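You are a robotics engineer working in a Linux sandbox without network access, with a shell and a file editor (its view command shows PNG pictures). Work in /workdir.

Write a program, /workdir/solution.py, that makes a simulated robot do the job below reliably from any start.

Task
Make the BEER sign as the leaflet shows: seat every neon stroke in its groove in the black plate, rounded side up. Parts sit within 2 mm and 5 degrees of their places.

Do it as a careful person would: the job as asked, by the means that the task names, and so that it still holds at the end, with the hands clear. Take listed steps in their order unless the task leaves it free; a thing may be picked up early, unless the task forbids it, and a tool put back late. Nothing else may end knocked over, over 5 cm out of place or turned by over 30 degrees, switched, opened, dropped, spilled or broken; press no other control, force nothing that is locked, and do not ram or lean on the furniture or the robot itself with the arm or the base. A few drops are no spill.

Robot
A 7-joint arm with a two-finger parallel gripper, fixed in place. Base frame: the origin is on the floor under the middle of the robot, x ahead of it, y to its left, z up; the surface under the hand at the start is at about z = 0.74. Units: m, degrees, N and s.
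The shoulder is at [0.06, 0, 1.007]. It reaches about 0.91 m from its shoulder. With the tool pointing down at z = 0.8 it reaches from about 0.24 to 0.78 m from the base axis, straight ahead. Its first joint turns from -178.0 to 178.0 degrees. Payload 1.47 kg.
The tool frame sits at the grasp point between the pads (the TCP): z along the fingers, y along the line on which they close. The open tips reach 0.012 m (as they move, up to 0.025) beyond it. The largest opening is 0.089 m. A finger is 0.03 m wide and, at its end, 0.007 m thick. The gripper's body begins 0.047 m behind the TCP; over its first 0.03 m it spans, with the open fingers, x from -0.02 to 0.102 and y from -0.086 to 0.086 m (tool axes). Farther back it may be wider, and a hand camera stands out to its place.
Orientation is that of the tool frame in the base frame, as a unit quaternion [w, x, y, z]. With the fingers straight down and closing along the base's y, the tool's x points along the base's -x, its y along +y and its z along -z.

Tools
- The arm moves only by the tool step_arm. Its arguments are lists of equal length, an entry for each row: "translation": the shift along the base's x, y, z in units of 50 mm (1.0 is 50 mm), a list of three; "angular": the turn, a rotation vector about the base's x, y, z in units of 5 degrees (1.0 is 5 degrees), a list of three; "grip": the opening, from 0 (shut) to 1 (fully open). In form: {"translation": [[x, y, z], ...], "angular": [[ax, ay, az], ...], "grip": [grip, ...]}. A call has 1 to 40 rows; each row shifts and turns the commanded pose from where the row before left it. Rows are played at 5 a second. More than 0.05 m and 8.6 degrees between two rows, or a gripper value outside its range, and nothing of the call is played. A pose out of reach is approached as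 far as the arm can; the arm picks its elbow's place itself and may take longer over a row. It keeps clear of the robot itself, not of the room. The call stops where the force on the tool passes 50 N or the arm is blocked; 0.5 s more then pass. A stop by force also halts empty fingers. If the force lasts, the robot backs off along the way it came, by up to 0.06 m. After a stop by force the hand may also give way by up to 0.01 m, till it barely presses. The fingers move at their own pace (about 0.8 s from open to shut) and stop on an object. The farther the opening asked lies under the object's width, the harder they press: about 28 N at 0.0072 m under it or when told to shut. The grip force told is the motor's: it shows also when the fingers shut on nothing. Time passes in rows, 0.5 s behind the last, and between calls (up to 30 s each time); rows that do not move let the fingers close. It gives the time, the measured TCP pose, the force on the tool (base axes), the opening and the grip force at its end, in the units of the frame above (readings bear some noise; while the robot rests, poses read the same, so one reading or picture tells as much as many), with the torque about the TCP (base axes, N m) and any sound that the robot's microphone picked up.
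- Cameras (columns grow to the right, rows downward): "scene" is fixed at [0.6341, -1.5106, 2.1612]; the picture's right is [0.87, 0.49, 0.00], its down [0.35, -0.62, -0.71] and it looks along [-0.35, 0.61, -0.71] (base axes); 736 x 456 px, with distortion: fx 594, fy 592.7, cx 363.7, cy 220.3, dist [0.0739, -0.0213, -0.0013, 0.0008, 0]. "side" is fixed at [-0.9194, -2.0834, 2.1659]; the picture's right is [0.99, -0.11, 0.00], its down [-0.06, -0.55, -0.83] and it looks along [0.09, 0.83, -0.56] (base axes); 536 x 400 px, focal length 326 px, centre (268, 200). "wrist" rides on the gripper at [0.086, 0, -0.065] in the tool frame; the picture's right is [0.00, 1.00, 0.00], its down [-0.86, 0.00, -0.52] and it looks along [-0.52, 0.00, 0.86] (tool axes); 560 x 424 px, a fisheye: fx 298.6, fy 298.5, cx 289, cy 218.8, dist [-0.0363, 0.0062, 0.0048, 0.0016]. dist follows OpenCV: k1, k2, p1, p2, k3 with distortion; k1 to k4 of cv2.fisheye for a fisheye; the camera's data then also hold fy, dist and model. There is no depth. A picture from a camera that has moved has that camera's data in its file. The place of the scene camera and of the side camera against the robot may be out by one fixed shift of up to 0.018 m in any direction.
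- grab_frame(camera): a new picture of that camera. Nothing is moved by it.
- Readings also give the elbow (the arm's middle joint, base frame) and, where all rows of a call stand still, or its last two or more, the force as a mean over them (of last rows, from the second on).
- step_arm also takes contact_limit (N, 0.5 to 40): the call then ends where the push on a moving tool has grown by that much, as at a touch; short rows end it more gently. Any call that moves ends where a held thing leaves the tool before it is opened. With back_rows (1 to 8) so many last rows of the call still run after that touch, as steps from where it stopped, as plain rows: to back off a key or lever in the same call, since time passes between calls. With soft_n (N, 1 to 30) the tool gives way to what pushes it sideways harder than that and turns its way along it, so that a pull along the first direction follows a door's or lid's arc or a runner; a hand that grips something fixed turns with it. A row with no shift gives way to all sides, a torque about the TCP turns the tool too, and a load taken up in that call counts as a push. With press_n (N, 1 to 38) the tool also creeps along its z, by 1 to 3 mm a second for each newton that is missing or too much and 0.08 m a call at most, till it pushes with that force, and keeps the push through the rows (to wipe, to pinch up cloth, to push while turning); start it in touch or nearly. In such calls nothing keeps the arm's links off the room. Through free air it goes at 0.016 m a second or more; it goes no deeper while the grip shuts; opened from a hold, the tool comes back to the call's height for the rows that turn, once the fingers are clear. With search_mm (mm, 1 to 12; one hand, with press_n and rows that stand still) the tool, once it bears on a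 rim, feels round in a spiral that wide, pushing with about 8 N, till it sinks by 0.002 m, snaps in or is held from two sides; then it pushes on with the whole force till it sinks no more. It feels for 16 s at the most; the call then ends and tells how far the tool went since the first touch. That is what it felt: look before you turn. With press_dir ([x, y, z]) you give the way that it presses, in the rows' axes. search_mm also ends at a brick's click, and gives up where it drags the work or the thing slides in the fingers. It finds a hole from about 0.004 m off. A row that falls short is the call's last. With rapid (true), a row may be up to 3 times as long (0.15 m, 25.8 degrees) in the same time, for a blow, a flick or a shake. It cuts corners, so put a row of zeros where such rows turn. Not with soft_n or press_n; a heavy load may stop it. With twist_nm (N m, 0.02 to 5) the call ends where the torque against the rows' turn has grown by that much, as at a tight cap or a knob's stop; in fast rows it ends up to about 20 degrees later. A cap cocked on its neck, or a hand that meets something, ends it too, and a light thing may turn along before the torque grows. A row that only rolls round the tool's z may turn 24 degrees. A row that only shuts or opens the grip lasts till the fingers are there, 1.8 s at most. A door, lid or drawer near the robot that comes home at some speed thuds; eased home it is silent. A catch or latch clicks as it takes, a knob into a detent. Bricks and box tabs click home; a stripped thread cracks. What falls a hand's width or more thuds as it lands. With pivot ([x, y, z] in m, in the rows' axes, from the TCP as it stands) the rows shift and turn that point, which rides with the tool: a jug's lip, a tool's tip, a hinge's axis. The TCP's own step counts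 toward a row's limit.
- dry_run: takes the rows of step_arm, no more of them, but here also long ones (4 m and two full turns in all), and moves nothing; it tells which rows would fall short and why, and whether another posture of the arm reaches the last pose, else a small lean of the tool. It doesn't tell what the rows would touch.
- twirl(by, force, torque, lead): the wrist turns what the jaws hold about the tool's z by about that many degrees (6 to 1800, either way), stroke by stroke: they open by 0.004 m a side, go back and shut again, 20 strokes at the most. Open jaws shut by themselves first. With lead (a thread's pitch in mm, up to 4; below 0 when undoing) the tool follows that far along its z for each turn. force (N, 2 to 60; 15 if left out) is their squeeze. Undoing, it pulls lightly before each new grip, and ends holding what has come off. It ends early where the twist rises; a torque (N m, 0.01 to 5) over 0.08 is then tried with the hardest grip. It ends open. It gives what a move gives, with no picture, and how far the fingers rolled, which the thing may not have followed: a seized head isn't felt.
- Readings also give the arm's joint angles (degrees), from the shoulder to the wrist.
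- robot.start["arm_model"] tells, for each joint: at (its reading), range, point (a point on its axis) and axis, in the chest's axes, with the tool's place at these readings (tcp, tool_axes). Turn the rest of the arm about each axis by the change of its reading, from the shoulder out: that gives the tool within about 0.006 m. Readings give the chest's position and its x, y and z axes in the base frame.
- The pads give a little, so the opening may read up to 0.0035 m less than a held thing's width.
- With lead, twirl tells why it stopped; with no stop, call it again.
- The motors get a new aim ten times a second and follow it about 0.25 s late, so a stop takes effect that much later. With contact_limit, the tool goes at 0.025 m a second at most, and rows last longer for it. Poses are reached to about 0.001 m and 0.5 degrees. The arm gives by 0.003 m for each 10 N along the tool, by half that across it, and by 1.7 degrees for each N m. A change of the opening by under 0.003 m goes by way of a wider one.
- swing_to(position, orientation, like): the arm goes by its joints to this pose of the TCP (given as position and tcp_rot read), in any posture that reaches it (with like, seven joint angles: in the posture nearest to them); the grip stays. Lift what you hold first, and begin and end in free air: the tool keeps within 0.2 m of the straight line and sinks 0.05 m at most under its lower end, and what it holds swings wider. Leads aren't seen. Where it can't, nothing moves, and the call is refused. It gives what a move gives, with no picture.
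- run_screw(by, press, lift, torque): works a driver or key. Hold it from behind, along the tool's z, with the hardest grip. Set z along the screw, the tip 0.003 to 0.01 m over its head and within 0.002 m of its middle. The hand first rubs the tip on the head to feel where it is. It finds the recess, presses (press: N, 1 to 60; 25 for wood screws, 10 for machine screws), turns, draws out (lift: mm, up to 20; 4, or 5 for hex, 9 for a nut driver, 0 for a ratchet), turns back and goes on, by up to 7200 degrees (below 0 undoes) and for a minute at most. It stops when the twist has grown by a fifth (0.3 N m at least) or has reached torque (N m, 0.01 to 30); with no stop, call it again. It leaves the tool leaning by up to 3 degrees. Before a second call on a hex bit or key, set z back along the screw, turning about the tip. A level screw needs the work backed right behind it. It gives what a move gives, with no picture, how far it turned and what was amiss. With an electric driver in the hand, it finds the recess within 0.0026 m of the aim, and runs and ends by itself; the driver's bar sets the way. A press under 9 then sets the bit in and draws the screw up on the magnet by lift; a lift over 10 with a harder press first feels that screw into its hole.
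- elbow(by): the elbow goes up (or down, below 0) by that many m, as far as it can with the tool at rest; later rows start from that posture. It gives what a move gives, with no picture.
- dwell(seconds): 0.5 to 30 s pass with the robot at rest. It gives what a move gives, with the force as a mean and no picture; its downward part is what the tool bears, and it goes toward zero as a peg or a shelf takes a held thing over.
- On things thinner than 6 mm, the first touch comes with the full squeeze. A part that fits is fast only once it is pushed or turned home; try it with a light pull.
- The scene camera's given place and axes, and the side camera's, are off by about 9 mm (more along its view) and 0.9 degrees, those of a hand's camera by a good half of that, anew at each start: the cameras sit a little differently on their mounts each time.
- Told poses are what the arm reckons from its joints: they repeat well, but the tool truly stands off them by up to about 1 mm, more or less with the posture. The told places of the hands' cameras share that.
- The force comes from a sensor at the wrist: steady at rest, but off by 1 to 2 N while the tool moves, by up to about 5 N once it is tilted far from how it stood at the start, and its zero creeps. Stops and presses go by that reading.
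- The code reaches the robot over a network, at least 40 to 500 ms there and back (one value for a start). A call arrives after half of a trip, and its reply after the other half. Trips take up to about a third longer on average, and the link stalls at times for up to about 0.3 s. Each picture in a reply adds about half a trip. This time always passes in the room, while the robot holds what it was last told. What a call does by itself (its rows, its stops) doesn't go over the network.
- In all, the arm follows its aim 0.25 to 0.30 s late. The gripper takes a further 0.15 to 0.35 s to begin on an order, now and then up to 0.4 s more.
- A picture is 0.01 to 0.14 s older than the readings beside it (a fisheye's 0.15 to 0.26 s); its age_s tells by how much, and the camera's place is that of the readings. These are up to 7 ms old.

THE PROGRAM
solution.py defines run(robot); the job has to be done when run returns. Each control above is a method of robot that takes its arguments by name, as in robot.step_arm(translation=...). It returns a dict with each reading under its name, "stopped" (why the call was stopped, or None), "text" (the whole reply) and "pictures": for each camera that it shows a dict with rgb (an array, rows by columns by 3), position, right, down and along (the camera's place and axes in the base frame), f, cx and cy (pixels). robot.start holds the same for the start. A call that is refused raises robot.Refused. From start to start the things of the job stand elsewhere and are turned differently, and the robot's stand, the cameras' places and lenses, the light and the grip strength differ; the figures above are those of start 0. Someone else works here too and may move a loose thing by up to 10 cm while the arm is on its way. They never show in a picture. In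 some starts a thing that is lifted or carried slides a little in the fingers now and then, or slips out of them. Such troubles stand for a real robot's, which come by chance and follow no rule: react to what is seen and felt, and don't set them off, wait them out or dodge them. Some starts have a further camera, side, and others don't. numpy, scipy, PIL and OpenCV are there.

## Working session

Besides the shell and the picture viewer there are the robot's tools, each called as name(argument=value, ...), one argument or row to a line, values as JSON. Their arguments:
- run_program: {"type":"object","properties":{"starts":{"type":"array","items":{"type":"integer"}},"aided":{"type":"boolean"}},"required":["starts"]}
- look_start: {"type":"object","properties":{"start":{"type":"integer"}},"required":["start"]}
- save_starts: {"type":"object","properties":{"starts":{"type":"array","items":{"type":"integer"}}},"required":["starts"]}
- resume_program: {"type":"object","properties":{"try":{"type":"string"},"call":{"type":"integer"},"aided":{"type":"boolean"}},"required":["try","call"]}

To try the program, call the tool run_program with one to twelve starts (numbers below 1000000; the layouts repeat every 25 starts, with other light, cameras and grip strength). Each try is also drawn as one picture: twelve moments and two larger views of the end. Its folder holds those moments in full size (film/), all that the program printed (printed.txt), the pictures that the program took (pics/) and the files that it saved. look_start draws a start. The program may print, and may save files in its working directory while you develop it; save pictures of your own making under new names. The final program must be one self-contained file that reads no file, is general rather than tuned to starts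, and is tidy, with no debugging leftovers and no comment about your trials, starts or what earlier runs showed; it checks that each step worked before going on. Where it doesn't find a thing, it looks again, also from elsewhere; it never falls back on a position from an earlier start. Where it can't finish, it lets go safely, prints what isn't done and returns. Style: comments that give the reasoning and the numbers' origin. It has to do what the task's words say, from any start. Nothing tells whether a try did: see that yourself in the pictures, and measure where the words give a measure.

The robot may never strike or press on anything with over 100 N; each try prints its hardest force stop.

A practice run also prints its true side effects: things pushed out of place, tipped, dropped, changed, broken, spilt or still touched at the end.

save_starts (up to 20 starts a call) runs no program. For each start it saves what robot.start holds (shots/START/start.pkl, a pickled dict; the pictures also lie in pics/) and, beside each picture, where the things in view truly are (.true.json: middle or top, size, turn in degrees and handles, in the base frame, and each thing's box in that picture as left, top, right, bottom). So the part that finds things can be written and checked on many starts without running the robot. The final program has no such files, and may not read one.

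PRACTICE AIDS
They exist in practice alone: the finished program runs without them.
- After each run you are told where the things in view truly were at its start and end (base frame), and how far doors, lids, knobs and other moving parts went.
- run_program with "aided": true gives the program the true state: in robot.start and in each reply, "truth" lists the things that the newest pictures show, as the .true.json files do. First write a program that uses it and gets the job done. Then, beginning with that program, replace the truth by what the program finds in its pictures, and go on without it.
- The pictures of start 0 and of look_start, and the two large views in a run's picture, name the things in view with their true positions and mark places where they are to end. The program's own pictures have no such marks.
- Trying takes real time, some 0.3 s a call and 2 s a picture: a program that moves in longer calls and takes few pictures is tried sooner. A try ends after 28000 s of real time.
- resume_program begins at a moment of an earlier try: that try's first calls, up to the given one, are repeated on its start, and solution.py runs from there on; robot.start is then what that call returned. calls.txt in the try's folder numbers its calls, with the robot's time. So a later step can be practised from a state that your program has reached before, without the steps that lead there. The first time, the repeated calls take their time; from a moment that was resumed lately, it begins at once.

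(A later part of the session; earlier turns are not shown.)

```bash
cd /workdir && cat src/f_job.py | head -420
```

```text
# ---------------------------------------------------------------------------
# The job
# ---------------------------------------------------------------------------

TABLE_HEIGHT = 740.0    # as told; the plate's top is then seen and felt
TRIES = 12              # for each groove; fetching or standing up a stroke counts as one
SETBACKS = 14           # in all, before the job is given up

# Places on the table (plate axes) whose pictures from 320 away cover all of it steeply.
SURVEY = ((-240, 200), (-470, 200), (-470, -80), (-240, -80), (0, -110),
          (240, -80), (470, -80), (470, 200), (240, 200))


class Job:
    def __init__(self, robot):
        self.robot, self.arm = robot, Arm(robot)
        self.camera = Camera(self.arm)
        self.room = None
        self.held = None        # the pose of the held stroke in the tool frame
        self.surveys = 0

    # Moving

    def travel(self, goal, load=np.zeros((1, 3)), **options):
        """To goal, round the leaflet; two rows of rest let the picture catch up. False if it fell short."""
        arm, room = self.arm, self.room
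        if arm.wound_up() and not arm.holding:
            dbg('!! wound up', arm.reply["joint angles"])
            way = bearing(room.table[:3, 3] - SHOULDER)
            arm.move(*room.route(arm, facing(way)))
            arm.face(way)
        return arm.move(*room.route(arm, goal, load), rest=2, **options)

    def go(self, goal, *load, **options):
        if not self.travel(goal, *load, **options):
            raise Setback("the arm did not get there")

    def touch(self, goal, force):
        """Straight to goal until the push has grown by force; how far over goal that ended."""
        self.arm.push(goal, contact_limit=force)
        return self.over(goal)

    def over(self, goal):
        return self.arm.tool[2, 3] - goal[2, 3]

    def lean(self, depth):
        """Aim so far under where the tool is, which sets how hard it bears down."""
        self.arm.push(raised(self.arm.aim, self.over(self.arm.aim) - depth), rest=1)

    def release(self, opening):
        """Open the fingers and draw them up clear of all strokes."""
        arm = self.arm
        arm.holding = False
        arm.set_grip(opening)
        if arm.opening < opening - 2:
            arm.set_grip(opening)
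        tips = arm.tool[2, 3] - tip_depth(0) - self.room.table[2, 3]
        arm.move(raised(arm.aim, max(CARRY_HEIGHT + 5 - tips, 20)), step=10)

    def let_go(self):
        """After a setback: lower what is still held until it stands, and free the hand."""
        if self.arm.holding:
            self.arm.holding = False
            self.touch(raised(self.arm.aim, -60), 4)
        self.release(self.arm.opening + 4)

    # Looking

    def look_at(self, point, distance, turn=0.0, slant=0.0):
        """A list with a picture of the point; an empty one if the hand has no room to take it."""
        tool = self.room.viewpoint(point, distance, turn, slant)
        if tool is None:
            return []
        self.travel(tool, grip=0)
        return [self.camera.look()]

    def sight_plate(self):
        """Rough poses of the plate: from the start's picture, then from looks all over the front."""
        top = TABLE_HEIGHT + PLATE_TOP
        yield spot_plate(self.camera.view(self.robot.start["pictures"]["wrist"]), top)
        for way in (0, 50, -50, 100, -100):
            self.arm.face(way)
            yield spot_plate(self.camera.look(), top)

    def find_plate(self):
        """Find the plate and, on it, the camera's true mount."""
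        arm, camera = self.arm, self.camera
        for plate in self.sight_plate():
            if plate is None:
                continue
            way = bearing(plate[:3, 3] - SHOULDER)
            arm.face(way)
            arm.move(camera_over(plate[:3, 3], 300, way, 25), grip=0, rest=6)
            views = [camera.look()]
            plate = spot_plate(views[0], plate[2, 3])
            if plate is None:
                continue
            middle = plate[:3, 3]
            way = bearing(middle - SHOULDER)
            # Turned and leaned far enough to tell the mount's errors from the plate's pose.
            for turn, out, height, lean in ((0, 30, 140, 0), (-90, 0, 220, 25), (-110, 40, 130, 0),
                                            (90, 0, 220, 25), (110, 40, 130, 0), (60, 110, 190, -15)):
                arm.move(camera_over(middle + out * heading(way + turn), height, way + turn, lean), rest=2)
                views.append(camera.look())
            plate, support = calibrate(camera, views, plate)
            dbg('cal', six(plate), support, six(camera.mount), camera.lens)
            if support > 0.55:      # a true fit has about 0.9
                break
        else:
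            raise Setback("the black plate was not found")
        # Pictures from above leave the height open by about 1, so feel it on the flat between line and arc.
        felt = []
        for y in (97, -97):
            tool = Room(plate).fingertips_on(moved(plate, [0, y, 0]), bearing(plate[:3, 0]), arm.aim)
            if tool is not None:
                arm.move(raised(tool, 25), raised(tool, 6))
                felt.append(self.touch(raised(tool, -8), 4) - 8)
                arm.move(raised(tool, 35))
        dbg('felt', np.array(felt))
        rise = np.mean([height for height in felt if abs(height) < 4] or [0])
        camera.mount = inv(views[1].told) @ raised(views[1].eye, rise)
        self.room = Room(raised(plate, rise))
        note('cal', (self.room.plate, camera.mount, camera.lens, None))

    def find_leaflet(self):
        """The pictures taken to find the leaflet, which the hand must keep off."""
        room, views = self.room, []
        for x in (0, -120, 120):
            for view in self.look_at(moved(room.table, [x, 170, 0]), 320):
                views.append(view)
                score, leaflet = spot_leaflet(view, room.table)
                dbg('leaflet', score, six(inv(room.table) @ leaflet))
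                if score > 15:      # its edge scores 30 to 40
                    room.leaflet = leaflet
                    return views
        return views

    def inspect(self, stroke):
        """The stroke as it shows close up, from above and from both sides; or None."""
        across = bearing(stroke.pose[:3, 0]) + 90 - bearing(stroke.middle - SHOULDER)
        left, right = sorted(np.clip(wrap(across + turn), -140, 140) for turn in (0, 180))
        views = [view for turn, slant in ((left, 35), ((left + right) / 2, 10), (right, 35))
                 for view in self.look_at(stroke.middle, 160 + stroke.shape.length / 6, turn, slant)]
        return fit_stroke(views, stroke, self.room) if views else None

    def check_seated(self, top):
        """Take strokes off the done list that a close look does not find in their grooves either."""
        for groove, stroke in list(self.room.seated.items()):
            if not top.shows(stroke):
                seen = self.inspect(stroke)
                if seen is None or norm(seen.middle - stroke.middle) > 2.5:
                    del self.room.seated[groove]

    def survey(self):
        """Look over the whole table and bring all that is known of it up to date."""
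        room = self.room
        views = self.look_at(room.plate[:3, 3], 300)
        if views and self.surveys:
            rough = spot_plate(views[0], room.plate[2, 3])
            guesses = [room.plate] + ([] if rough is None else [rough, rough @ HALF_TURN])
            fit = fit_plate(views[0], guesses, room.strokes)
            dbg('plate', fit.support, six(inv(room.plate) @ fit.pose))
            if fit.support > 0.5:
                room.follow_plate(fit.pose, room.plate[:3, 3])
        views += self.find_leaflet()
        for x, y in SURVEY:
            views += self.look_at(moved(room.table, [x, y, 0]), 320)
        top = TopView(views, room)
        cv2.imwrite('top%d.png' % len(_R.log), top.rgb[::-1, :, ::-1].clip(0, 255).astype(np.uint8))  # dbg
        room.reels, room.loose = top.reels, [stroke for stroke in room.loose if top.shows(stroke)]
        self.check_seated(top)
        missing = [groove.shape for groove in GROOVES]
        for stroke in room.strokes:
            missing.remove(stroke.shape)
        for stroke in top.new_strokes(missing, room.strokes):
            # The kit is laid out standing; what turns up later may have fallen.
            if stroke.shape in missing and (self.surveys or room.headroom(stroke.core) < 3):
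                stroke = self.inspect(stroke)
            if stroke and stroke.shape in missing:
                missing.remove(stroke.shape)
                room.loose.append(stroke)
        self.surveys += 1
        dbg('survey', len(views), 'missing', [s.name for s in missing])

    def find_in_hand(self, view, shape, grasp, guess, slack):
        """Where the held stroke is. The pads fix its side and its way, but it may slide and roll in them."""
        spread = (2, 0.7, 0.05, 3, 0.2, 0.3) if shape.straight else (2, 1, 0.05, 0.2, 0.2, 2)
        fits = {slide: Fit([view], [view.clear], guess @ slid(shape, grasp.pads, slide), EDGES[shape], shape.colour,
                           spread, (4, 3, 2), pivot=grasp.pads) for slide in range(-slack, slack + 1, 2)}
        # Only some 15 points on a cut end tell of a slide, so a long one needs several of them.
        return fits[max(fits, key=lambda slide: -(~fits[slide].agree).sum() - 0.4 * abs(slide))]

    # Handling

    def pick(self, stroke, grasp):
        arm, shape = self.arm, stroke.shape
        self.go(stroke.pose @ grasp.tool @ pose(z=-45), grip=grasp.opening)
        view = self.camera.look()
        fit = Fit([view], [view.clear], stroke.pose, EDGES[shape], shape.colour,
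                  (4, 4, 0.05, 0.05, 0.05, 6), (8, 5, 3, 2), 2.0, inv(stroke.posture))
        dbg(' look', fit.change[[0, 1, 5, 6]], fit.support, end_support(shape, fit))
        note('fit', (shape.name, fit.pose))
        if fit.support < 0.5 * stroke.support:
            raise Setback("the stroke is not where it was")
        if not self.room.on_plate(stroke.core):      # there, one picture may mistake a neighbour's edges
            stroke.pose = fit.pose
        tool = stroke.pose @ grasp.tool
        arm.move(pose(*17 * (stroke.pose @ grasp.pads)[:3, 2]) @ tool)
        if self.touch(tool, 5) > 2.5:
            raise Setback("the fingers met something")
        arm.set_grip(max(0.0, grasp.width - 16))
        dbg(' grip', arm.opening, grasp.width, six(inv(tool) @ arm.tool))
        # A stroke that leans on another is taken for a lying one, and is narrower.
        if not (6 if stroke.lying else grasp.width - 3) < arm.opening < grasp.width + 3:
            raise Setback("the fingers did not shut on the stroke")
        # The pads centre the stroke sideways; along them it stays where it stood.
        short = (inv(tool) @ arm.tool)[:3, 3]
        self.held, arm.holding = inv(tool @ pose(short[0], 0, short[2])) @ stroke.pose, True

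    def carry(self, stroke, place):
        """Lift the held stroke and take it over a place; a long one higher, as its ends may sag."""
        arm, shape = self.arm, stroke.shape
        height = self.room.table[2, 3] + CARRY_HEIGHT + shape.length / 40
        arm.move(raised(arm.aim, max(height - Stroke(shape, arm.tool @ self.held).bottom, 5)), step=10)
        self.go(raised(place, height - Stroke(shape, place).bottom) @ inv(self.held),
                moved(self.held, shape.line[::10]), step=20)

    def set_aside(self, stroke, grasp, groove):
        """Set the held stroke down on a free part of the table, or else where it came from."""
        spot = self.room.free_spot(stroke, grasp, groove)
        stroke = Stroke(stroke.shape, stroke.pose if spot is None else spot)
        self.carry(stroke, stroke.pose)
        tool = stroke.pose @ inv(self.held)
        dbg(' aside', moved(inv(self.room.table), stroke.middle))
        self.touch(raised(tool, -6), 4)
        self.release(grasp.width + 9)
        return stroke

    def stand_up(self, stroke, tool):
        """Tip a lying stroke on to its foot: one pad rubs its round side upwards."""
        arm, towards_foot = self.arm, heading(bearing(stroke.pose[:3, 0]) + 90)
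        self.go(raised(tool, 45), grip=RIGHTING_OPENING)
        arm.move(raised(tool, 14))
        table = self.touch(raised(tool, -5), 4) - 5
        dbg(' stand up', table)
        if table > 3:
            raise Setback("the fingers met something")
        # The pad first pushes it straight, then follows the round side, which comes 1 nearer for
        # each 2 that it rises; the tip leaves it as it falls on to its foot.
        arm.move(*[pose(*(ahead * towards_foot + (table + up) * UP)) @ tool
                   for ahead, up in ((0, 0.8), (6, 0.8), (14, 17), (14, 35))], step=3)

    def drag(self, stroke, shift):
        """Draw a stroke along under the shut fingertips, which grip it better than the ground does."""
        top = stroke.middle + (WIDTH if stroke.lying else HEIGHT) / 2 * UP
        if not stroke.shape.straight:
            top = moved(stroke.pose, stroke.shape.curve(np.zeros(1))[0] + HEIGHT * UP)
        tool = self.room.fingertips_on(top, bearing(stroke.pose[:3, 0]), self.arm.aim)
        if tool is None or shift is None:
            raise Setback("the fingers have no room at the stroke")
        self.go(raised(tool, 35), grip=0)
        self.touch(raised(tool, -5), 3)
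        dbg(' drag', shift, self.over(tool))
        self.lean(0.8)
        self.arm.push(pose(*shift) @ self.arm.aim, step=3, contact_limit=6)
        self.arm.move(raised(self.arm.aim, 35))

    def steer(self, goal, ends):
        """Come down to goal until the stroke's ends lie true: the joints' friction leaves up to 1 each time."""
        for attempt in range(6):
            self.arm.move(raised(goal, 2), goal, step=3)
            miss = (moved(self.arm.tool, ends) - moved(goal, ends))[:, :2]
            if norm(miss, axis=1).max() < 0.3 + 0.06 * attempt + norm(ends, axis=1).max() / 600:
                break

    def take_aim(self, stroke, grasp, seat):
        """The tool pose that seats the held stroke (seat is in the plate's frame); or None.

        The stroke is stood on the plate beside its groove. That levels it in the fingers, and one
        picture then shows both at the same depth, so the camera's errors cancel.
        """
        arm, room, shape = self.arm, self.room, stroke.shape
        rest = room.beside(stroke, grasp, room.plate @ seat) @ inv(self.held)
        arm.move(raised(rest, arm.aim[2, 3] - rest[2, 3]))
        arm.push(raised(rest, -3), step=4, contact_limit=14)
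        self.lean(1.0)
        if self.over(rest) > 4:     # it stands on something, or the pads hold little more than its round top
            dbg('!! rest high', self.over(rest))
            return None
        view = self.camera.look()
        plate = fit_plate(view, [room.plate], [Stroke(shape, view.tool @ self.held), *room.strokes])
        if plate.support < 0.4:
            dbg('!! plate lost', plate.support)
            return None
        guess = level(inv(plate.pose) @ view.tool @ self.held, grasp)
        fit = self.find_in_hand(view, shape, grasp, plate.pose @ raised(guess, -guess[2, 3]), 8)
        dbg(' rest', self.over(rest), arm.force[2], six(inv(view.tool @ self.held) @ fit.pose)[[0, 1, 5]], fit.support, end_support(shape, fit), 'plate', six(inv(room.plate) @ plate.pose)[[0, 1, 2, 5]], plate.support)
        note('fit', (shape.name, fit.pose)); note('plate', plate.pose)
        self.held = inv(view.tool) @ level(fit.pose, grasp)
        room.follow_plate(plate.pose, view.tool[:3, 3])
        return plate.pose @ seat @ inv(self.held)

    def push_in(self, stroke, grasp, goal):
        """Push the held stroke into its groove; True if it went down to the floor.

        No push is much over 10 N, as the plate starts to slide on its mat from about 20.
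        """
        arm, ends = self.arm, moved(self.held, stroke.shape.line[[0, -1]])
        def err(): return (moved(inv(goal @ self.held) @ arm.tool, ends) - stroke.shape.line[[0, -1]]).ravel()[[0, 1, 4]].round(1), round(float(self.over(goal)), 1), arm.force.round()  # dbg
        arm.move(raised(arm.aim, 4))
        self.steer(raised(goal, GROOVE_DEPTH + 1.5), ends)
        arm.push(raised(goal, 1.8))
        dbg(' push', *err())
        if self.over(goal) > 3.2:
            # It is on the rim: rub it lengthways, sideways and round until its lead-in catches.
            turn = np.degrees(2.0 / norm(ends, axis=1).max())
            shifts = [pose(x=2), pose(x=-2), pose(y=1.5), pose(y=-1.5), pose(rz=turn), pose(rz=-turn), pose()]
            top, pads = self.over(goal) - 1.5, self.held @ grasp.pads
            arm.push(*[raised(goal @ pads @ shift @ inv(pads), top - k / 6) for k, shift in enumerate(shifts)], step=1.5)
            dbg(' wiggle', *err())
            if self.over(goal) > 3.2:
                return False
        self.touch(raised(goal, -3), 12)
        dbg(' home', *err())
        return self.over(goal) < 1.2

    def seat(self, stroke, grasp, seat):
        """Carry the held stroke to its seat and leave it there. False if it is still in the hand."""
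        room, shape = self.room, stroke.shape
        self.carry(stroke, seat)
        seat = inv(room.plate) @ seat
        # Before coming down among the others: has it slid in the fingers, has the plate moved?
        view = self.camera.look()
        fit = self.find_in_hand(view, shape, grasp, view.tool @ self.held, 12)
        plate = fit_plate(view, [room.plate], [Stroke(shape, fit.pose), *room.strokes])
        dbg(' hand', six(inv(view.tool @ self.held) @ fit.pose)[[0, 1, 3, 5]], fit.support, end_support(shape, fit), 'plate', plate.support)
        note('fit', (shape.name, fit.pose)); note('plate', plate.pose)
        if fit.support < 0.25 or plate.support < 0.4:
            return False
        self.held = inv(view.tool) @ level(fit.pose, grasp)
        room.follow_plate(plate.pose, view.tool[:3, 3])
        for _ in range(3):
            goal = self.take_aim(stroke, grasp, seat)
            if goal is None:
                break
            if self.push_in(stroke, grasp, goal):
                self.lean(0.3)
                self.release(grasp.width + 5)
                stroke.pose = room.plate @ seat
                return True
            self.arm.move(raised(goal, GROOVE_DEPTH + 8), step=10)
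        return False

    def press(self, stroke):
        """Press a stroke home with the shut fingertips, and feel that it is down at both ends."""
        arm, shape = self.arm, stroke.shape
        centre, along, _ = shape.stations(1.0)
        for i in ([len(centre) // 2] if shape.length < 60 else [14, -15]):
            tool = self.room.fingertips_on(moved(stroke.pose, centre[i] + HEIGHT * UP),
                                           bearing(stroke.pose[:3, :3] @ along[i]), arm.aim)
            if tool is None:
                continue
            arm.move(raised(tool, 9), grip=0, rest=3)
            height = self.touch(raised(tool, -7), 8) - 7
            arm.move(raised(tool, 10))
            dbg(' press', np.array([height]))
            # A seated stroke feels some 0.4 low, as the pads give; one on the rim 3 to 5 high.
            if not -1.8 < height < 1.2:
                raise Setback("the stroke is not down in its groove")

    # The order of work

    def fill(self, groove):
        """One step towards filling a groove: seat a stroke in it, or make one ready for that."""
        room = self.room
        # Whatever has come to lie on the plate is in the way, and goes first.
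        strokes = [s for s in room.loose if room.on_plate(s.core)][:1]
        strokes = strokes or [s for s in room.loose if s.shape is groove.shape]
        if not strokes:
            raise Setback("no stroke for it is in sight")
        own = next(g for g in [groove, *GROOVES] if g.shape is strokes[0].shape and g not in room.seated)
        plans = {stroke: room.best_grasp(stroke, own, room.others(stroke)) or (np.inf, None, None) for stroke in strokes}
        stroke = min(plans, key=lambda s: plans[s][0])
        _, grasp, seat = plans[stroke]
        dbg(groove.name, 'cost', plans[stroke][0], 'at', moved(inv(room.table), stroke.middle).round(), *(('lean', split(stroke.pose @ grasp.tool)[1][:2].round(), 'w', grasp.width) if grasp else ()))
        room.loose.remove(stroke)       # after a setback it has to be found anew
        room.tried.append(grasp)
        righting = room.righting_tool(stroke, room.others(stroke)) if stroke.lying else None
        if righting is not None:
            self.stand_up(stroke, righting)
        elif grasp is None:
            self.drag(stroke, room.way_out(stroke, own))
        else:
            self.pick(stroke, grasp)
            if seat is None or own is not groove:
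                stroke = self.set_aside(stroke, grasp, own)
            elif self.seat(stroke, grasp, seat):
                self.press(stroke)
                room.seated[groove], room.tried = stroke, []
                return
            else:
                self.set_aside(stroke, grasp, own)
                raise Setback("the stroke did not go in")
        if stroke.lying or grasp is None:
            stroke = self.inspect(stroke)
            if stroke is None:
                raise Setback("the stroke is not where it was put")
        room.loose.append(stroke)

    def work(self):
        self.find_plate()
        room, known, setbacks = self.room, False, 0
        for _ in range(2):      # a second round for what the last look finds amiss
            for groove in GROOVES:
                for _ in range(TRIES):
                    if groove in room.seated:
                        break
                    try:
```

```bash
cd /workdir && sed -n 410,460p src/f_job.py; cat src/dev.py; cat x_right.py; cat mkx.py; cat mk.sh; cat show.py
```

```text
        room.loose.append(stroke)

    def work(self):
        self.find_plate()
        room, known, setbacks = self.room, False, 0
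        for _ in range(2):      # a second round for what the last look finds amiss
            for groove in GROOVES:
                for _ in range(TRIES):
                    if groove in room.seated:
                        break
                    try:
                        if not known:
                            self.survey()
                        known = True
                        keep(self)  # dbg
                        self.fill(groove)
                    except Setback as setback:
                        dbg('SETBACK', setback)
                        print(f"{groove.name}: {setback}; looking again")
                        self.let_go()
                        keep(self)  # dbg
                        known, setbacks = False, setbacks + 1
                        if setbacks == SETBACKS:
                            raise
            views = [view for x in (-80, 80) for view in self.look_at(moved(room.plate, [x, 0, 0]), 320)]
            self.check_seated(TopView(views, room))
            if len(room.seated) == len(GROOVES):
                return
            known = False


def run(robot):
    job = Job(robot)
    try:
        job.work()
    except (Setback, robot.Refused) as trouble:
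        print(f"Stopped: {trouble}")
        if job.room:
            job.let_go()
    left = [groove.name for groove in GROOVES if not job.room or groove not in job.room.seated]
    print("Not done: " + ", ".join(left) if left else "All 18 strokes are seated.")


# ---- development recorder ----
import pickle as _pk, traceback as _tb
_run = run
class _Rec:
    def __init__(s, r):
        s.r = r; s.Refused = r.Refused; s.start = r.start; s.log = [('start', {}, s.slim(r.start))]
    def slim(s, x):
        x = dict(x); x['pictures'] = {c: {**p, 'rgb': cv2.imencode('.png', p['rgb'])[1]} for c, p in x.get('pictures', {}).items() if c == 'wrist'}
        return x
    def __getattr__(s, n):
        def f(**k):
            try: x = getattr(s.r, n)(**k)
            except s.Refused as e:
                s.log.append((n, k, str(e))); print('REFUSED', n, e); raise
            s.log.append((n, k, s.slim(x)))
            extra = [l for l in x['text'].split('\n') if l.split(':')[0] not in ('t','position','tcp_rot','ft_force','mean force','wrist_torque','grip_width','grasp_force','joint angles','elbow',"joints allow a turn about the tool's z of",'chest position','chest axes','taken') and 'changed by as much as was asked' not in l]
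            if extra: print('   [%d]' % (len(s.log) - 1), ' | '.join(extra))
            return x
        return f
def run(robot):
    global _R
    _R = r = _Rec(robot)
    np.set_printoptions(precision=2, suppress=True, linewidth=200)
    try: _run(r)
    except Exception: print('[9999] !! CRASH', _tb.format_exc().replace('\n', '\n[9999] !! '))
    finally:
        _pk.dump(r.log, open('rec.pkl', 'wb')); _pk.dump(_N, open('notes.pkl', 'wb')); print('\n' * 2500)
def dbg(*a):
    print('[%d]' % (len(_R.log) - 1), *[round(float(x), 2) if isinstance(x, (float, np.floating)) else x for x in a])
def six(T): return np.r_[T[:3, 3], rotvec(T)]
_N = []
def note(k, v): _N.append((len(_R.log) - 1, k, _pk.loads(_pk.dumps(v))))
def keep(job):
    r = job.room; f = lambda s: (s.shape.name, s.pose, s.support)
    note('state', (r.plate, r.table, r.leaflet, r.reels, [f(s) for s in r.loose], {g.name: f(s) for g, s in r.seated.items()},
                   job.camera.mount, job.camera.lens, job.camera.turns[:20], job.camera.shifts[:20]))
def restore(job, st):
    def f(x):
        s = Stroke([h for h in SHAPES if h.name == x[0]][0], x[1]); s.support = x[2]; return s
    r = job.room = Room(st[0]); r.table, r.leaflet, r.reels = st[1:4]; r.loose = [f(x) for x in st[4]]
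    r.seated = {g: f(st[5][g.name]) for g in GROOVES if g.name in st[5]}
    c = job.camera; c.mount, c.lens, c.turns, c.shifts = st[6:]; job.surveys = 1
    note('cal', (r.plate, c.mount, c.lens, None))
def truth(stroke):
    for l in _R.log[::-1]:
        if l[0] == 'grab_frame':
            t = [t for t in l[2].get('truth', []) if stroke.shape.name in t['name']]
            t = min(t, key=lambda t: norm(1000 * np.array(t['centre']) - stroke.middle), default=None)
            return t and ('true', t['centre'], t['yaw'], t['tilt'])
def _work(self):
    self.find_plate(); room, arm = self.room, self.arm
    done = []
    for shape in (UPRIGHT, BAR, LINE, LEG, UPRIGHT, BAR):
        opts = [(s, p) for s in room.loose if s.shape is shape and s not in done for p in (s.pose, s.pose @ HALF_TURN)
                if room.righting_tool(Stroke(shape, p @ pose(y=-12) @ LYING), room.others(s)) is not None]
        if not opts: continue
        s, p = opts[0]; room.loose.remove(s)
        t = room.fingertips_on(moved(p, [0, 15, 11]), bearing(p[:3, 0]), arm.aim)
        self.go(raised(t, 40), grip=0); arm.move(t); arm.move(pose(*-12 * p[:3, 1]) @ t, step=5); arm.move(raised(arm.aim, 40))
        dbg('== knocked', shape.name, 'expected axis', p[:3, 0])
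        s = Stroke(shape, p @ pose(y=-12))
        for k in range(3):
            s = self.inspect(s)
            if s is None or not s.lying: break
            if k == 0 and s.pose[:3, 0] @ p[:3, 0] < 0:
                dbg('WRONG SIDE'); s.pose = s.pose @ inv(LYING) @ HALF_TURN @ LYING
            t = room.righting_tool(s, room.others(s), 0)
            if t is None: break
            self.stand_up(s, t)
        if s: room.loose.append(s); done.append(s)
Job.work = _work
"""mkx.py RUN CALL [tail]: a build that goes on from a moment of an earlier try"""
import sys,pickle,subprocess,base64
st=[n for n in pickle.load(open(f'runs/{sys.argv[1]}/notes.pkl','rb')) if n[1]=='state' and n[0]<=int(sys.argv[2])][-1]
print('state at call',st[0])
open('/tmp/x.py','w').write(f'''
import base64 as _b64
Job.find_plate = lambda self: restore(self, _pk.loads(_b64.b64decode({base64.b64encode(pickle.dumps(st[2]))!r})))
'''+(open(sys.argv[3]).read() if len(sys.argv)>3 else ''))
subprocess.run(['./mk.sh','/tmp/x.py'])
#!/bin/bash
# development build
cat src/a_geom.py src/b_arm.py src/c_view.py src/d_find.py src/e_plan.py src/f_job.py "$@" src/dev.py > solution.py
from rp import *
# show.py run cols zoom crop|- ids...
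S=load(); R=Rec(S,sys.argv[1]); crop=None if sys.argv[4]=='-' else eval(sys.argv[4])
save([R.drawn(R.ids[int(i)] if int(i)<0 else int(i),float(sys.argv[3]),crop) for i in sys.argv[5:]],int(sys.argv[2]))
```

```bash
cd /workdir && cat src/c_view.py
```

```text
# ---------------------------------------------------------------------------
# Seeing: the wrist camera, and fitting known outlines to its pictures
# ---------------------------------------------------------------------------

class Camera:
    """The wrist camera, with the corrections to its told place and lens."""

    def __init__(self, arm):
        self.arm = arm
        self.mount = np.eye(4)      # the true camera in the frame of the told one
        self.lens = np.zeros(4)     # added to f, cx, cy and 100 k1
        self.turns, self.shifts = [], []

    def look(self):
        return self.view(self.arm.robot.grab_frame(camera="wrist")["pictures"]["wrist"])

    def view(self, picture):
        """The picture with its place, in the frame of the arm's readings.

        The told camera has a digit more than the tool's reading, so both poses are taken from it,
        less the steady turn and shift (1 to 2 in the base frame) that lie between the two.
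        """
        told = pose(*1000 * np.array(picture["position"]))
        told[:3, :3] = Rotation.from_matrix(np.c_[picture["right"], picture["down"], picture["along"]]).as_matrix()
        self.turns.append(told[:3, :3].T @ self.arm.tool[:3, :3])
        turn = Rotation.from_matrix(np.array(self.turns)).mean().as_rotvec(degrees=True)
        tool = told @ pose(0, 0, 0, *turn) @ pose(*-NOMINAL_CAMERA)
        self.shifts.append(self.arm.tool[:3, 3] - tool[:3, 3])
        shift = pose(*np.median(self.shifts, axis=0))
        return View(self, picture, shift @ told, shift @ tool)


def box(xs, ys, zs):
    return np.array([(x, y, z) for x in xs for y in ys for z in zs], float)


class View:
    """One picture of the wrist camera."""

    def __init__(self, camera, picture, told, tool):
        self.camera, self.picture = camera, picture
        self.told, self.tool, self.opening = told, tool, camera.arm.opening
        self.rgb = cv2.GaussianBlur(np.asarray(picture["rgb"], np.float32), (0, 0), 0.6)
        self.clear = self.unobstructed()

    @property
    def eye(self):
        return self.told @ self.camera.mount

    def pixels(self, local, lens=None):
        """Points in the camera's frame as pixels, by OpenCV's fisheye model."""
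        p = self.picture
        df, dx, dy, dk = self.camera.lens if lens is None else lens
        radius = np.hypot(local[..., 0], local[..., 1]) + 1e-9
        angle = np.arctan2(radius, local[..., 2])
        k, a2 = p["dist"], angle ** 2
        scale = angle * (1 + a2 * (k[0] + dk / 100 + a2 * (k[1] + a2 * (k[2] + a2 * k[3])))) / radius
        return np.stack([p["cx"] + dx + (p["f"] + df) * scale * local[..., 0],
                         p["cy"] + dy + (p["fy"] + df) * scale * local[..., 1]], -1)

    def project(self, points):
        return self.pixels(moved(inv(self.eye), points))

    def paint(self, mask, solids, value):
        """Fill the outline of each convex set of points."""
        for corners in np.rint(self.project(solids).clip(-3000, 3000)).astype(np.int32):
            cv2.fillConvexPoly(mask, cv2.convexHull(corners), value)

    def unobstructed(self):
        """The pixels inside the lens's circle that the hand does not cover."""
        rows, columns = self.rgb.shape[:2]
        mask = np.zeros((rows, columns), np.uint8)
        cv2.circle(mask, (int(self.picture["cx"]), int(self.picture["cy"])), 298, 1, -1)
        cv2.rectangle(mask, (0, 0), (columns - 1, rows - 1), 0, 2)
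        half, tip = self.opening / 2, tip_depth(self.opening)
        solids = [box((-38, 40), (-60, 60), (-62, -58))]
        for s in (-1, 1):
            # A finger: its tip, the thicker part from 19 above that, and the links.
            solids += [box((-16, 16), (s * (half - 0.5), s * (half + 9)), (tip, tip - 45)),
                       box((-16, 16), (s * half, s * (half + 14)), (tip - 18, tip - 45)),
                       np.r_[box((-18, 18), (s * half, s * (half + 22)), (tip - 39,)),
                             box((-18, 18), (s * 3, s * (half + 45)), (-60,))],
                       box((-12, 12), (s * 20, s * (half / 2 + 68)), (-32, -62))]
        self.paint(mask, moved(self.tool, np.array(solids)), 0)
        return mask

    def without(self, strokes):
        """The clear pixels, less those that these strokes cover."""
        mask = self.clear.copy()
        for stroke in strokes:
            self.paint(mask, stroke.pieces(), 0)
        return cv2.erode(mask, np.ones((5, 5), np.uint8))


def sample(image, pixels, how=cv2.INTER_LINEAR):
    pixels = pixels.astype(np.float32)
    return cv2.remap(image, pixels[..., 0], pixels[..., 1], how)


def grid(frame, half_x, half_y, cell):
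    """Points that cover a rectangle in the frame's x-y plane, rows along y."""
    x, y = np.meshgrid(np.arange(-half_x, half_x + 1e-6, cell), np.arange(-half_y, half_y + 1e-6, cell))
    return moved(frame, np.stack([x, y, 0 * x], -1))


def outline_edges(eye):
    """The plate's outline where no side wall shows: there the mat begins right behind it.

    Edges are (points, tangents, a direction across, sign of the signal's step that way).
    """
    use = RIM_IS_OUTLINE & (((eye - RIMS) * RIM_FACES).sum(1) < 0)
    return RIMS[use], np.cross(RIM_FACES[use], UP), RIM_FACES[use], np.ones(use.sum())


def plate_edges(eye):
    """The rims and the feet of the walls. Walls are darker than the top and the grooves' floors."""
    sight = eye - RIMS
    facing = (sight * RIM_FACES).sum(1)
    tangents = np.cross(RIM_FACES, UP)
    # A wall's width in pixels; the two edges of a thinner one than 3 run together.
    band = 300 * WALL_SEEN * facing / norm(sight, axis=1) / norm(np.cross(sight, tangents), axis=1)
    rim = (band < -1) | ((band > 3) & ~RIM_IS_OUTLINE)
    foot = (band > 3) & (facing < 1.2 * eye[2]) & ~RIM_IS_OUTLINE
    return (np.r_[RIMS[rim], RIMS[foot] - WALL_SEEN * UP], np.r_[tangents[rim], tangents[foot]],
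            np.r_[RIM_FACES[rim], RIM_FACES[foot]], np.r_[-1.0 * (band[rim] > 0), np.ones(foot.sum())])


def stroke_edges(shape):
    """The edge model of a stroke: its two sides as seen from the eye, and its cut ends."""
    centre, along, left = shape.stations(2.0)
    rings = shape.skin(2.0)
    stations = np.arange(1, len(centre) - 1)

    def edges(eye):
        spot = np.c_[((eye - centre) * left).sum(1), np.full(len(centre), eye[2])][stations, None]
        to_rim, to_middle = PROFILE - spot, [0, HEIGHT / 2] - spot
        angle = np.arctan2(to_middle[..., 0] * to_rim[..., 1] - to_middle[..., 1] * to_rim[..., 0],
                           (to_middle * to_rim).sum(2))
        one, other = rings[stations, angle.argmin(1)], rings[stations, angle.argmax(1)]
        falls = -np.ones(len(stations))
        parts = [(one, along[stations], one - other, falls), (other, along[stations], other - one, falls)]
        for end, outward in ((0, -along[0]), (-1, along[-1])):
            ring, onward = rings[end], np.roll(rings[end], -1, 0)
            points, tangents = (ring + onward) / 2, unit(onward - ring)
            sight = unit(eye - points)
            skin_shows = (sight * np.cross(tangents, along[end])).sum(1) > 0.1
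            # A cut face is duller than the skin, but may be lighter or darker than what is behind it.
            use = (skin_shows | (sight @ outward > 0.25)) & (abs((sight * tangents).sum(1)) < 0.85)
            parts.append((points[use], tangents[use], np.tile(outward, (use.sum(), 1)), -1.0 * skin_shows[use]))
        parts = [np.concatenate(column) for column in zip(*parts)]
        if shape.straight:
            return parts
        rays = parts[0][:, None] + unit(eye - parts[0])[:, None] * np.arange(3, 40, 3)[:, None]
        free = ~shape.contains(rays).any(1)
        return [column[free] for column in parts]

    return edges


EDGES = {shape: stroke_edges(shape) for shape in SHAPES}
# The mix of red, green and blue in which things of each colour stand out.
SIGNALS = {"white": np.ones(3) / 3, "green": np.array([-1.0, 1, 0]),
           "blue": np.array([-1.0, 0, 1]), "orange": np.array([1.0, 0, -1])}


class Matches:
    """For each edge point of a model, the steepest step in the picture within reach pixels of it."""

    def __init__(self, view, place, model, signal, mask, reach, least=4.0):
        local = inv(view.eye) @ place
        points, tangents, across, sign = model(inv(local)[:3, 3])
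        at = view.pixels(moved(local, points))
        seen = sample(mask, at[None], cv2.INTER_NEAREST)[0] > 0 if len(at) else np.zeros(0, bool)
        self.view, self.points, self.sign, at = view, points[seen], sign[seen], at[seen]
        along = unit(view.pixels(moved(local, self.points + 0.1 * tangents[seen])) - at)
        self.normal = np.c_[-along[:, 1], along[:, 0]]
        side = view.pixels(moved(local, self.points + 0.1 * across[seen])) - at
        self.normal *= np.where((side * self.normal).sum(1) < 0, -1, 1)[:, None]
        self.found, self.weight = at, np.zeros(len(at))
        if not len(at):
            return
        offsets = np.arange(-reach - 1, reach + 1.01, 0.5)
        line = at[:, None] + self.normal[:, None] * offsets[:, None]
        rgb = np.mean([sample(view.rgb, line + k * along[:, None], cv2.INTER_CUBIC)
                       for k in (-1.5, -0.5, 0.5, 1.5)], axis=0)
        # In percent of the brightness there, so that shadows matter little.
        profile = 100 * (rgb @ SIGNALS[signal]) / (rgb.mean((1, 2))[:, None] + 25)
        slope, offsets = profile[:, 2:] - profile[:, :-2], offsets[1:-1]
        slope = np.where(sign[seen, None] == 0, abs(slope), slope * sign[seen, None])
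        slope *= sample(mask, line[:, 1:-1], cv2.INTER_NEAREST)
        best = slope.argmax(1)
        inside = best.clip(1, len(offsets) - 2)
        before, peak, after = (slope[np.arange(len(at)), inside + k] for k in (-1, 0, 1))
        shift = offsets[inside] + 0.25 * (before - after) / np.minimum(before - 2 * peak + after, -1e-6)
        good = (best == inside) & (peak > least)
        self.found = at + self.normal * np.where(good, shift, 0)[:, None]
        self.weight = np.where(good, np.minimum(peak / (2.5 * least), 1), 0)

    def misses(self, local, lens=None):
        return ((self.view.pixels(moved(local, self.points), lens) - self.found) * self.normal).sum(1)

    def agree(self, place, within=1.0):
        return (self.weight > 0) & (abs(self.misses(inv(self.view.eye) @ place)) < within)


def adjust(misses, x, spread, scale):
    """A robust Gauss-Newton step on x, which is expected within spread of zero."""
    base = misses(x)
    slopes = np.stack([(misses(x + d) - base) / 1e-3 for d in 1e-3 * np.eye(len(x))], 1)
    prior, step = np.asarray(spread, float) ** -2, np.zeros(len(x))
    for _ in range(5):
        weight = 1 / (1 + ((base + slopes @ step) / scale) ** 2)
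        step = -np.linalg.solve(slopes.T @ (slopes * weight[:, None]) + np.diag(prior),
                                slopes.T @ (weight * base) + prior * x)
    return x + step


class Fit:
    """The pose near guess at which a model's edges lie on those of one or more pictures.

    spread tells how far it may be shifted along and turned about the axes of pivot, a frame
    on the model. support is the share of the edge points in view that the pictures bear out;
    merit also counts how plainly and how closely they do.
    """

    def __init__(self, views, masks, guess, model, signal, spread, reaches, least=4.0, pivot=np.eye(4)):
        # A seventh unknown takes up that blur and shading make a thing look fatter or thinner.
        x, spread = np.zeros(7), np.r_[spread, 0.5]

        def place(v):
            return guess @ pivot @ pose(*v[:6]) @ inv(pivot)

        def misses(m, v):
            return m.misses(inv(m.view.eye) @ place(v)) + v[6] * m.sign

        for reach in reaches:
            found = [Matches(view, place(x), model, signal, mask, reach, least)
                     for view, mask in zip(views, masks)]
            x = adjust(lambda v: np.concatenate([m.weight * misses(m, v) for m in found]),
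                       x, spread, 0.3 * reach)
        self.pose, self.change = place(x), x
        self.points = np.concatenate([m.points for m in found])
        weight = np.concatenate([m.weight for m in found])
        miss = np.concatenate([misses(m, x) for m in found])
        self.agree = (weight > 0) & (abs(miss) < 1.2)
        self.support = self.agree.sum() / max(len(miss), 15)
        self.merit = (weight / (1 + (miss / 0.5) ** 2)).sum() / max(len(miss), 15)


def green_pixels(view):
    r, g, b = np.moveaxis(cv2.blur(view.rgb, (3, 3)) + 8, 2, 0)
    return ((g > 1.2 * r) & (g > 0.95 * b)).astype(np.float32)


def spot_plate(view, top):
    """A rough pose of the plate, as the hole that it makes in the green of the mat, or None."""
    cell = 5.0
    points = grid(pose(400, 100, top), 700, 900, cell)
    at = view.project(points)
    green = sample(green_pixels(view) * view.clear, at)
    best = (0.0, None)
    for turn in range(0, 180, 3):
        distance = plate_distance(grid(pose(rz=-turn), 200, 200, cell))
        pattern = ((distance > 0) & (distance < 20)) - 2.0 * (distance < -8)
        score = cv2.filter2D(green, -1, pattern / (pattern > 0).sum(), borderType=cv2.BORDER_CONSTANT)
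        if score.max() > best[0]:
            best = (score.max(), pose(*points.reshape(-1, 3)[score.argmax()], rz=turn))
    return best[1] if best[0] > 0.2 else None


def camera_over(point, height, way, lean):
    """The tool pose that puts the camera over a point; at a lean of 31 it looks straight down."""
    tool = pose(rz=way) @ pose(ry=-lean) @ FINGERS_DOWN
    tool[:3, 3] = point + height * UP - tool[:3, :3] @ NOMINAL_CAMERA
    return tool


def calibrate(camera, views, plate):
    """Fit the camera's mount and lens and the plate's pose to pictures from several sides."""
    # The mount is told to within some 5 mm and half a degree; the plate lies level.
    spread = np.r_[6, 6, 6, 1, 1, 1, 20, 20, 4, 0.1, 0.1, 5, 1, 1, 1, 0.2]

    def refine(x, plate, model, signal, reaches):
        for reach in reaches:
            camera.mount, camera.lens = pose(*x[:6]), x[12:]
            found = [Matches(v, plate @ pose(*x[6:12]), model, signal, v.without([]), reach) for v in views]
            x = adjust(lambda v: np.concatenate([
                m.weight * m.misses(inv(m.view.told @ pose(*v[:6])) @ plate @ pose(*v[6:12]), v[12:])
                for m in found]), x, spread, 0.3 * reach)
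        camera.mount, camera.lens = pose(*x[:6]), x[12:]
        return np.concatenate([m.agree(plate @ pose(*x[6:12])) for m in found]).mean(), x, plate

    _, x, _ = refine(np.zeros(16), plate, outline_edges, "green", (30, 20, 10, 5, 3))
    plate, x[6:12] = plate @ pose(*x[6:12]), 0
    # The outline is the same after half a turn; the letters are not.
    _, x, plate = max((refine(x, p, plate_edges, "white", (3,)) for p in (plate, plate @ HALF_TURN)),
                      key=lambda result: result[0])
    support, x, plate = refine(x, plate, plate_edges, "white", (2.5, 2, 1.5))
    return plate @ pose(*x[6:12]), support
```

```bash
cd /workdir && cat src/d_find.py
```

```text
# ---------------------------------------------------------------------------
# Finding the leaflet and the loose strokes
# ---------------------------------------------------------------------------

# The leaflet stands like a tent: half its width, how far back its ridge and its rear foot
# are, and its height.
LEAFLET_HALF, LEAFLET_RIDGE, LEAFLET_DEPTH, LEAFLET_HEIGHT = 212.0, 150.0, 180.0, 268.0
REEL_RADIUS, REEL_HEIGHT = 78.0, 40.0


def disc(diameter):
    return cv2.getStructuringElement(cv2.MORPH_ELLIPSE, (diameter, diameter))


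def grown(mask, diameter):
    return cv2.dilate(mask.astype(np.uint8), disc(diameter)) > 0


def spot_leaflet(view, table):
    """How plainly a bright edge 420 long shows behind the plate, and the pose of its middle."""
    best = (0.0, None)
    for turn in np.arange(-20, 20.1, 0.5):
        points = grid(table @ pose(0, 270, 4, rz=turn), 400, 130, 2.0)
        at = view.project(points)
        bright = cv2.blur(100 * np.log(sample(view.rgb, at).mean(2) + 25), (3, 3))
        seen = cv2.erode(sample(view.clear, at, cv2.INTER_NEAREST), disc(9))
        step = np.clip(np.roll(bright, -2, 0) - np.roll(bright, 2, 0), -10, 40) * seen
        step[:3] = step[-3:] = 0
        score = cv2.blur(step, (211, 1), borderType=cv2.BORDER_CONSTANT)
        if score.max() > best[0]:
            best = (score.max(), pose(*points.reshape(-1, 3)[score.argmax()] - 4 * UP,
                                      rz=bearing(table[:3, 0]) + turn))
    return best


def table_distance(points):
    """How far points (plate axes) lie beyond the sides or the front edge of the 1200 wide table."""
    return np.maximum(abs(points[..., 0]) - 600, -203 - points[..., 1])


def mat_distance(points):
    return np.maximum(abs(points[..., 0]) - 171, abs(points[..., 1]) - 154)


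class TopView:
    """Pictures joined into one map of the table, sharp at the height of the strokes' round tops."""

    HALF = np.array([630, 340])

    def __init__(self, views, room):
        self.table, self.frame = room.table, room.table @ pose(0, 110, 12)
        self.points = grid(self.frame, *self.HALF, 1.0)
        self.local = moved(inv(room.table), self.points)
        self.off_plate = plate_distance(moved(inv(room.plate), self.points))
        self.bare = (np.minimum(mat_distance(self.local), self.off_plate) > 10) & (table_distance(self.local) < -12)
        # On the plate a stroke's top is some 8 higher, whether it is seated, stands or lies.
        self.points[..., 2] += np.clip(8 - self.off_plate / 2, 0, 8)
        cover, rgb = np.full(self.bare.shape, 1e-9), np.zeros(self.points.shape)
        for view in views:
            at, eye = view.project(self.points), view.eye[:3, 3]
            seen = sample(view.clear, at, cv2.INTER_NEAREST)
            cv2.fillConvexPoly(seen, self.hidden_by(room.leaflet, eye), 0)
            # Steep sights count most, as they show little of the flanks; seams are faded.
            steep = (eye[2] - self.frame[2, 3]) / norm(self.points - eye, axis=2)
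            fade = np.clip(cv2.distanceTransform(seen, cv2.DIST_L2, 3) - 2, 0, 30) / 30
            weight = fade * np.maximum(steep ** 6 - 0.02, 0)
            # Exposure and colour cast change from picture to picture; the table's grey does not.
            colours = sample(view.rgb, at)
            gain = 150 / np.median(np.r_[colours[self.bare & (weight > 0)], [[150] * 3]], axis=0)
            cover += weight
            rgb += gain * weight[..., None] * colours
        self.rgb = cv2.GaussianBlur((rgb / cover[..., None]).astype(np.float32), (0, 0), 0.8)
        # A stroke may jut out over the front edge.
        self.valid = ~grown((cover < 1e-4) | (table_distance(self.local + [0, 25, 0]) > 0), 5)
        self.reels = self.find_reels()
        for reel in self.reels:
            self.valid &= norm(self.points - reel, axis=2) > REEL_RADIUS + 15
        self.rises = self.contrasts()
        # Each patch is cut at half of its own height, which gives its true ends.
        self.masks = {colour: (rise > 10) & (rise > 0.5 * cv2.dilate(rise, disc(21)))
                      for colour, rise in self.rises.items()}

    def hidden_by(self, leaflet, eye):
        """The outline of what the leaflet hides from this eye."""
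        eye = moved(inv(self.frame), eye)
        share, sides = min(1.0, 0.9 * eye[2] / LEAFLET_HEIGHT), (-LEAFLET_HALF - 3, LEAFLET_HALF + 3)
        corners = moved(inv(self.frame) @ leaflet, np.r_[
            box(sides, (-2, LEAFLET_DEPTH), (0,)),
            box(sides, (share * LEAFLET_RIDGE, LEAFLET_DEPTH), (share * LEAFLET_HEIGHT,))])
        shade = eye[:2] + (corners[:, :2] - eye[:2]) * eye[2] / (eye[2] - corners[:, 2:])
        return cv2.convexHull((shade + self.HALF).astype(np.int32))

    def find_reels(self):
        """The middles of the reels of spare strip at the back, found by their dark hubs, 45 across."""
        bright = 100 * np.log(self.rgb.max(2) + 25)
        dark = cv2.morphologyEx(bright, cv2.MORPH_BLACKHAT, np.ones((71, 71), np.uint8)) > 35
        dark &= self.valid & (self.local[..., 1] > 240) & (table_distance(self.local) < 0)
        hubs = cv2.connectedComponentsWithStats(cv2.erode(dark.astype(np.uint8), disc(27), borderValue=0))[3][1:]
        # A hub stands higher than the map's plane, so it shows some 20 too far back.
        return [moved(self.frame, [*(hub - self.HALF - [0, 20]), 0]) for hub in hubs]

    def contrasts(self):
        """For each colour, how far each cell stands out in it. Strokes reach 20 to 40."""
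        r, g, b = np.moveaxis(100 * np.log(self.rgb + 25), 2, 0)
        bright, grey = (r + g + b) / 3, self.valid & (abs(r - b) < 22) & (abs(g - r) < 15)
        table = np.median(bright[self.bare & grey])
        for shadow in (25, 3):      # the table's own brightness, without what is darker by so much
            lit = np.float32(grey & self.bare & (bright > table - shadow))
            table = (cv2.blur(bright * lit, (81, 81)) + 0.01 * table) / (cv2.blur(lit, (81, 81)) + 0.01)
        # The ground is what is left when things under 27 wide are taken away.
        ground = cv2.morphologyEx(np.where(grown(~grey, 11), table, bright), cv2.MORPH_OPEN, disc(27))
        rises = {"white": (bright - np.maximum(ground, table - 12 * (self.off_plate > 0))) * grey}
        r, g, b = np.moveaxis(self.rgb, 2, 0)
        for colour, signal in (("blue", np.minimum(b - r, 5 * (b - g))), ("orange", r - b)):
            rises[colour] = cv2.morphologyEx(signal.clip(0) / 3.5, cv2.MORPH_TOPHAT, disc(27)) * self.valid
        return rises

    def covered(self, strokes):
        """The cells over these strokes."""
        mask = np.zeros(self.valid.shape, np.uint8)
        for stroke in strokes:
            for piece in moved(inv(self.frame), stroke.pieces())[..., :2] + self.HALF:
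                cv2.fillConvexPoly(mask, cv2.convexHull(np.rint(piece).astype(np.int32)), 1)
        return mask > 0

    def shows(self, stroke):
        """Whether a stroke is where it is thought to be."""
        return grown(self.masks[stroke.shape.colour], 5)[self.covered([stroke])].mean() > 0.8

    def new_strokes(self, shapes, known):
        """Strokes of these shapes, stood on the table, for what the known ones leave unexplained; best first."""
        taken, found = grown(self.covered(known), 3), []
        for colour in {shape.colour for shape in shapes}:
            kinds = [shape for shape in SHAPES if shape in shapes and shape.colour == colour]
            fresh = cv2.morphologyEx((self.masks[colour] & ~taken).astype(np.uint8), cv2.MORPH_OPEN, disc(3))
            # A patch's middle counts a little more, which centres a stroke in a wide one.
            gain = 1 + 0.02 * cv2.distanceTransform(fresh, cv2.DIST_L2, 3)
            # Patches up to 14 apart may be one stroke that lies across another.
            _, labels, stats, _ = cv2.connectedComponentsWithStats(cv2.dilate(fresh, disc(15)))
            for label, (x, y, width, height, _) in enumerate(stats[1:], 1):
                window = np.s_[max(y - 12, 0):y + height + 12, max(x - 12, 0):x + width + 12]
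                corner = self.frame @ pose(*([window[1].start, window[0].start] - self.HALF), -12)
                own = (labels[window] == label) & (fresh[window] > 0)
                while (own := own & ~taken[window]).sum() > 100:
                    worth = np.where(own, gain[window], np.where(taken[window], 0.25, -1))
                    _, share, stroke = max((lay_over(worth, shape) for shape in kinds), key=lambda f: f[0])
                    if share < 0.45:
                        break
                    stroke.pose = corner @ stroke.pose
                    cells = self.covered([stroke])
                    found.append((share * min(np.median(self.rises[colour][cells]), 99), stroke))
                    taken |= grown(cells, 7)
        dbg('found', [(s.shape.name, round(float(q))) for q, s in found if q < 22 or len(found) < 6])
        return [stroke for _, stroke in sorted(found, key=lambda f: -f[0])]


def lay_over(worth, shape):
    """The stroke that covers the greatest sum of a map's cells, as (that sum, their mean, the stroke)."""
    centre, _, left = shape.stations(3.0)
    outline = np.r_[centre + 2.3 * left, (centre - 2.3 * left)[::-1]] - shape.middle     # less its dim edges
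    best = (-np.inf, None)
    for turn in np.arange(0, 180 if shape.straight else 360, min(4.0, 300 / shape.length)):
        corners = moved(pose(rz=turn), outline)[:, :2]
        half = np.ceil(abs(corners).max(0)).astype(int)
        pattern = np.zeros(2 * half[::-1] + 1, np.float32)
        cv2.fillPoly(pattern, [np.rint(16 * (corners + half)).astype(np.int32)], 1.0, shift=4)
        # Beyond the map each cell counts -1.
        mean = cv2.filter2D(np.float32(worth + 1), -1, pattern / pattern.sum(), borderType=cv2.BORDER_CONSTANT) - 1
        _, peak, _, at = cv2.minMaxLoc(mean)
        if peak > best[0]:
            best = (peak, Stroke(shape, pose(*at, rz=turn) @ pose(*-shape.middle)))
    return best[0] * shape.length, *best


def end_support(shape, fit):
    """The share of borne-out points at the worse of the cut ends in view; 0 if none is in view."""
    index = shape.tree.query(fit.points[:, :2])[1]
    ends = [fit.agree[index == end] for end in (0, len(shape.line) - 1)]
    return min((end.mean() for end in ends if len(end) >= 5), default=0.0)


def fit_plate(view, guesses, strokes):
    """The best fit of the plate, level and up to 8 from one of these poses."""
    mask, best = view.without(strokes), None
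    for guess in guesses:
        for shift in box((0, 4, -4), (0, 4, -4), (0,)):
            fit = Fit([view], [mask], guess @ pose(*shift), plate_edges, "white", (2, 2, 0.3, 0.1, 0.1, 0.7), (5, 3, 2))
            if best is None or fit.support > best.support + 0.05:
                best = fit
            if best.support > 0.8:      # a true fit has 0.7 to 1, a false one about 0.3
                return best
    return best


def squared(shape, place):
    """A straight stroke's pose, rolled about its middle to stand or, from 25 degrees on, to lie."""
    if not shape.straight:
        return place
    along, top = place[:3, 0], place[:3, 2]
    side = unit(np.cross(UP, along))
    frame = pose(*moved(place, HEIGHT / 2 * UP))
    frame[:3, :3] = np.c_[along, side, np.cross(along, side)]
    if top @ frame[:3, 2] > np.cos(np.radians(25)):
        return frame @ pose(z=-HEIGHT / 2)
    return frame @ pose(z=-WIDTH / 2, rz=180 * (top @ side > 0)) @ LYING


def fit_stroke(views, stroke, room):
    """The stroke near this one, however it has come to rest, from pictures of several sides; or None."""
    shape, gap, fits = stroke.shape, room.others(stroke), []
    ground = pose(*stroke.middle[:2], room.table[2, 3], rz=bearing(stroke.pose[:3, 0]))
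    postures = [pose(*-shape.middle)] + shape.straight * [LYING, HALF_TURN @ LYING]
    masks = [view.clear for view in views]
    for posture in postures:
        def fit_from(height, free):
            fit = Fit(views, masks, raised(ground, height) @ posture, EDGES[shape], shape.colour,
                      (5, 5, 5 * free, 10 * free, 10 * free, 8), (10, 7, 4, 3, 2), 2.0, inv(posture))
            return fit, Stroke(shape, fit.pose).core

        for height in (0, 2, PLATE_TOP):        # flat on the table, the mat or the plate
            fit, core = fit_from(height, 0.001)
            if abs(room.headroom(core) - WIDTH / 2) < 0.5 and gap(core) > 0:
                fit.merit += 0.05               # as it needs three unknowns fewer
                fits.append(fit)
        for height in range(0, 25, 6):          # tilted, if the plate or another stroke can hold it so
            fit, core = fit_from(height, 1.0)
            if room.headroom(core) > -3 and gap(core) > 0 and (gap(core) < 8 or room.on_plate(core)):
                fits.append(fit)
    best = max(fits, key=lambda fit: fit.merit, default=None)
    dbg('inspect', shape.name, sorted({(round(f.merit, 2).item(), round(np.degrees(np.arcsin((inv(ground) @ f.pose)[1, 2])) / 10) * 10) for f in fits})[::-1][:6])
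    if best is None or best.support < 0.45:
        return None
    note('fit3', (shape.name, best.pose))
    found = Stroke(shape, squared(shape, best.pose))
    found.support = Fit(views, masks, found.pose, EDGES[shape], shape.colour, [0.1] * 6, (2,), 2.0).support
    dbg('  at', found.middle, 'lying' * int(found.lying), 'axis', found.pose[:3, 0], best.support, found.support, truth(found))
    return found
```

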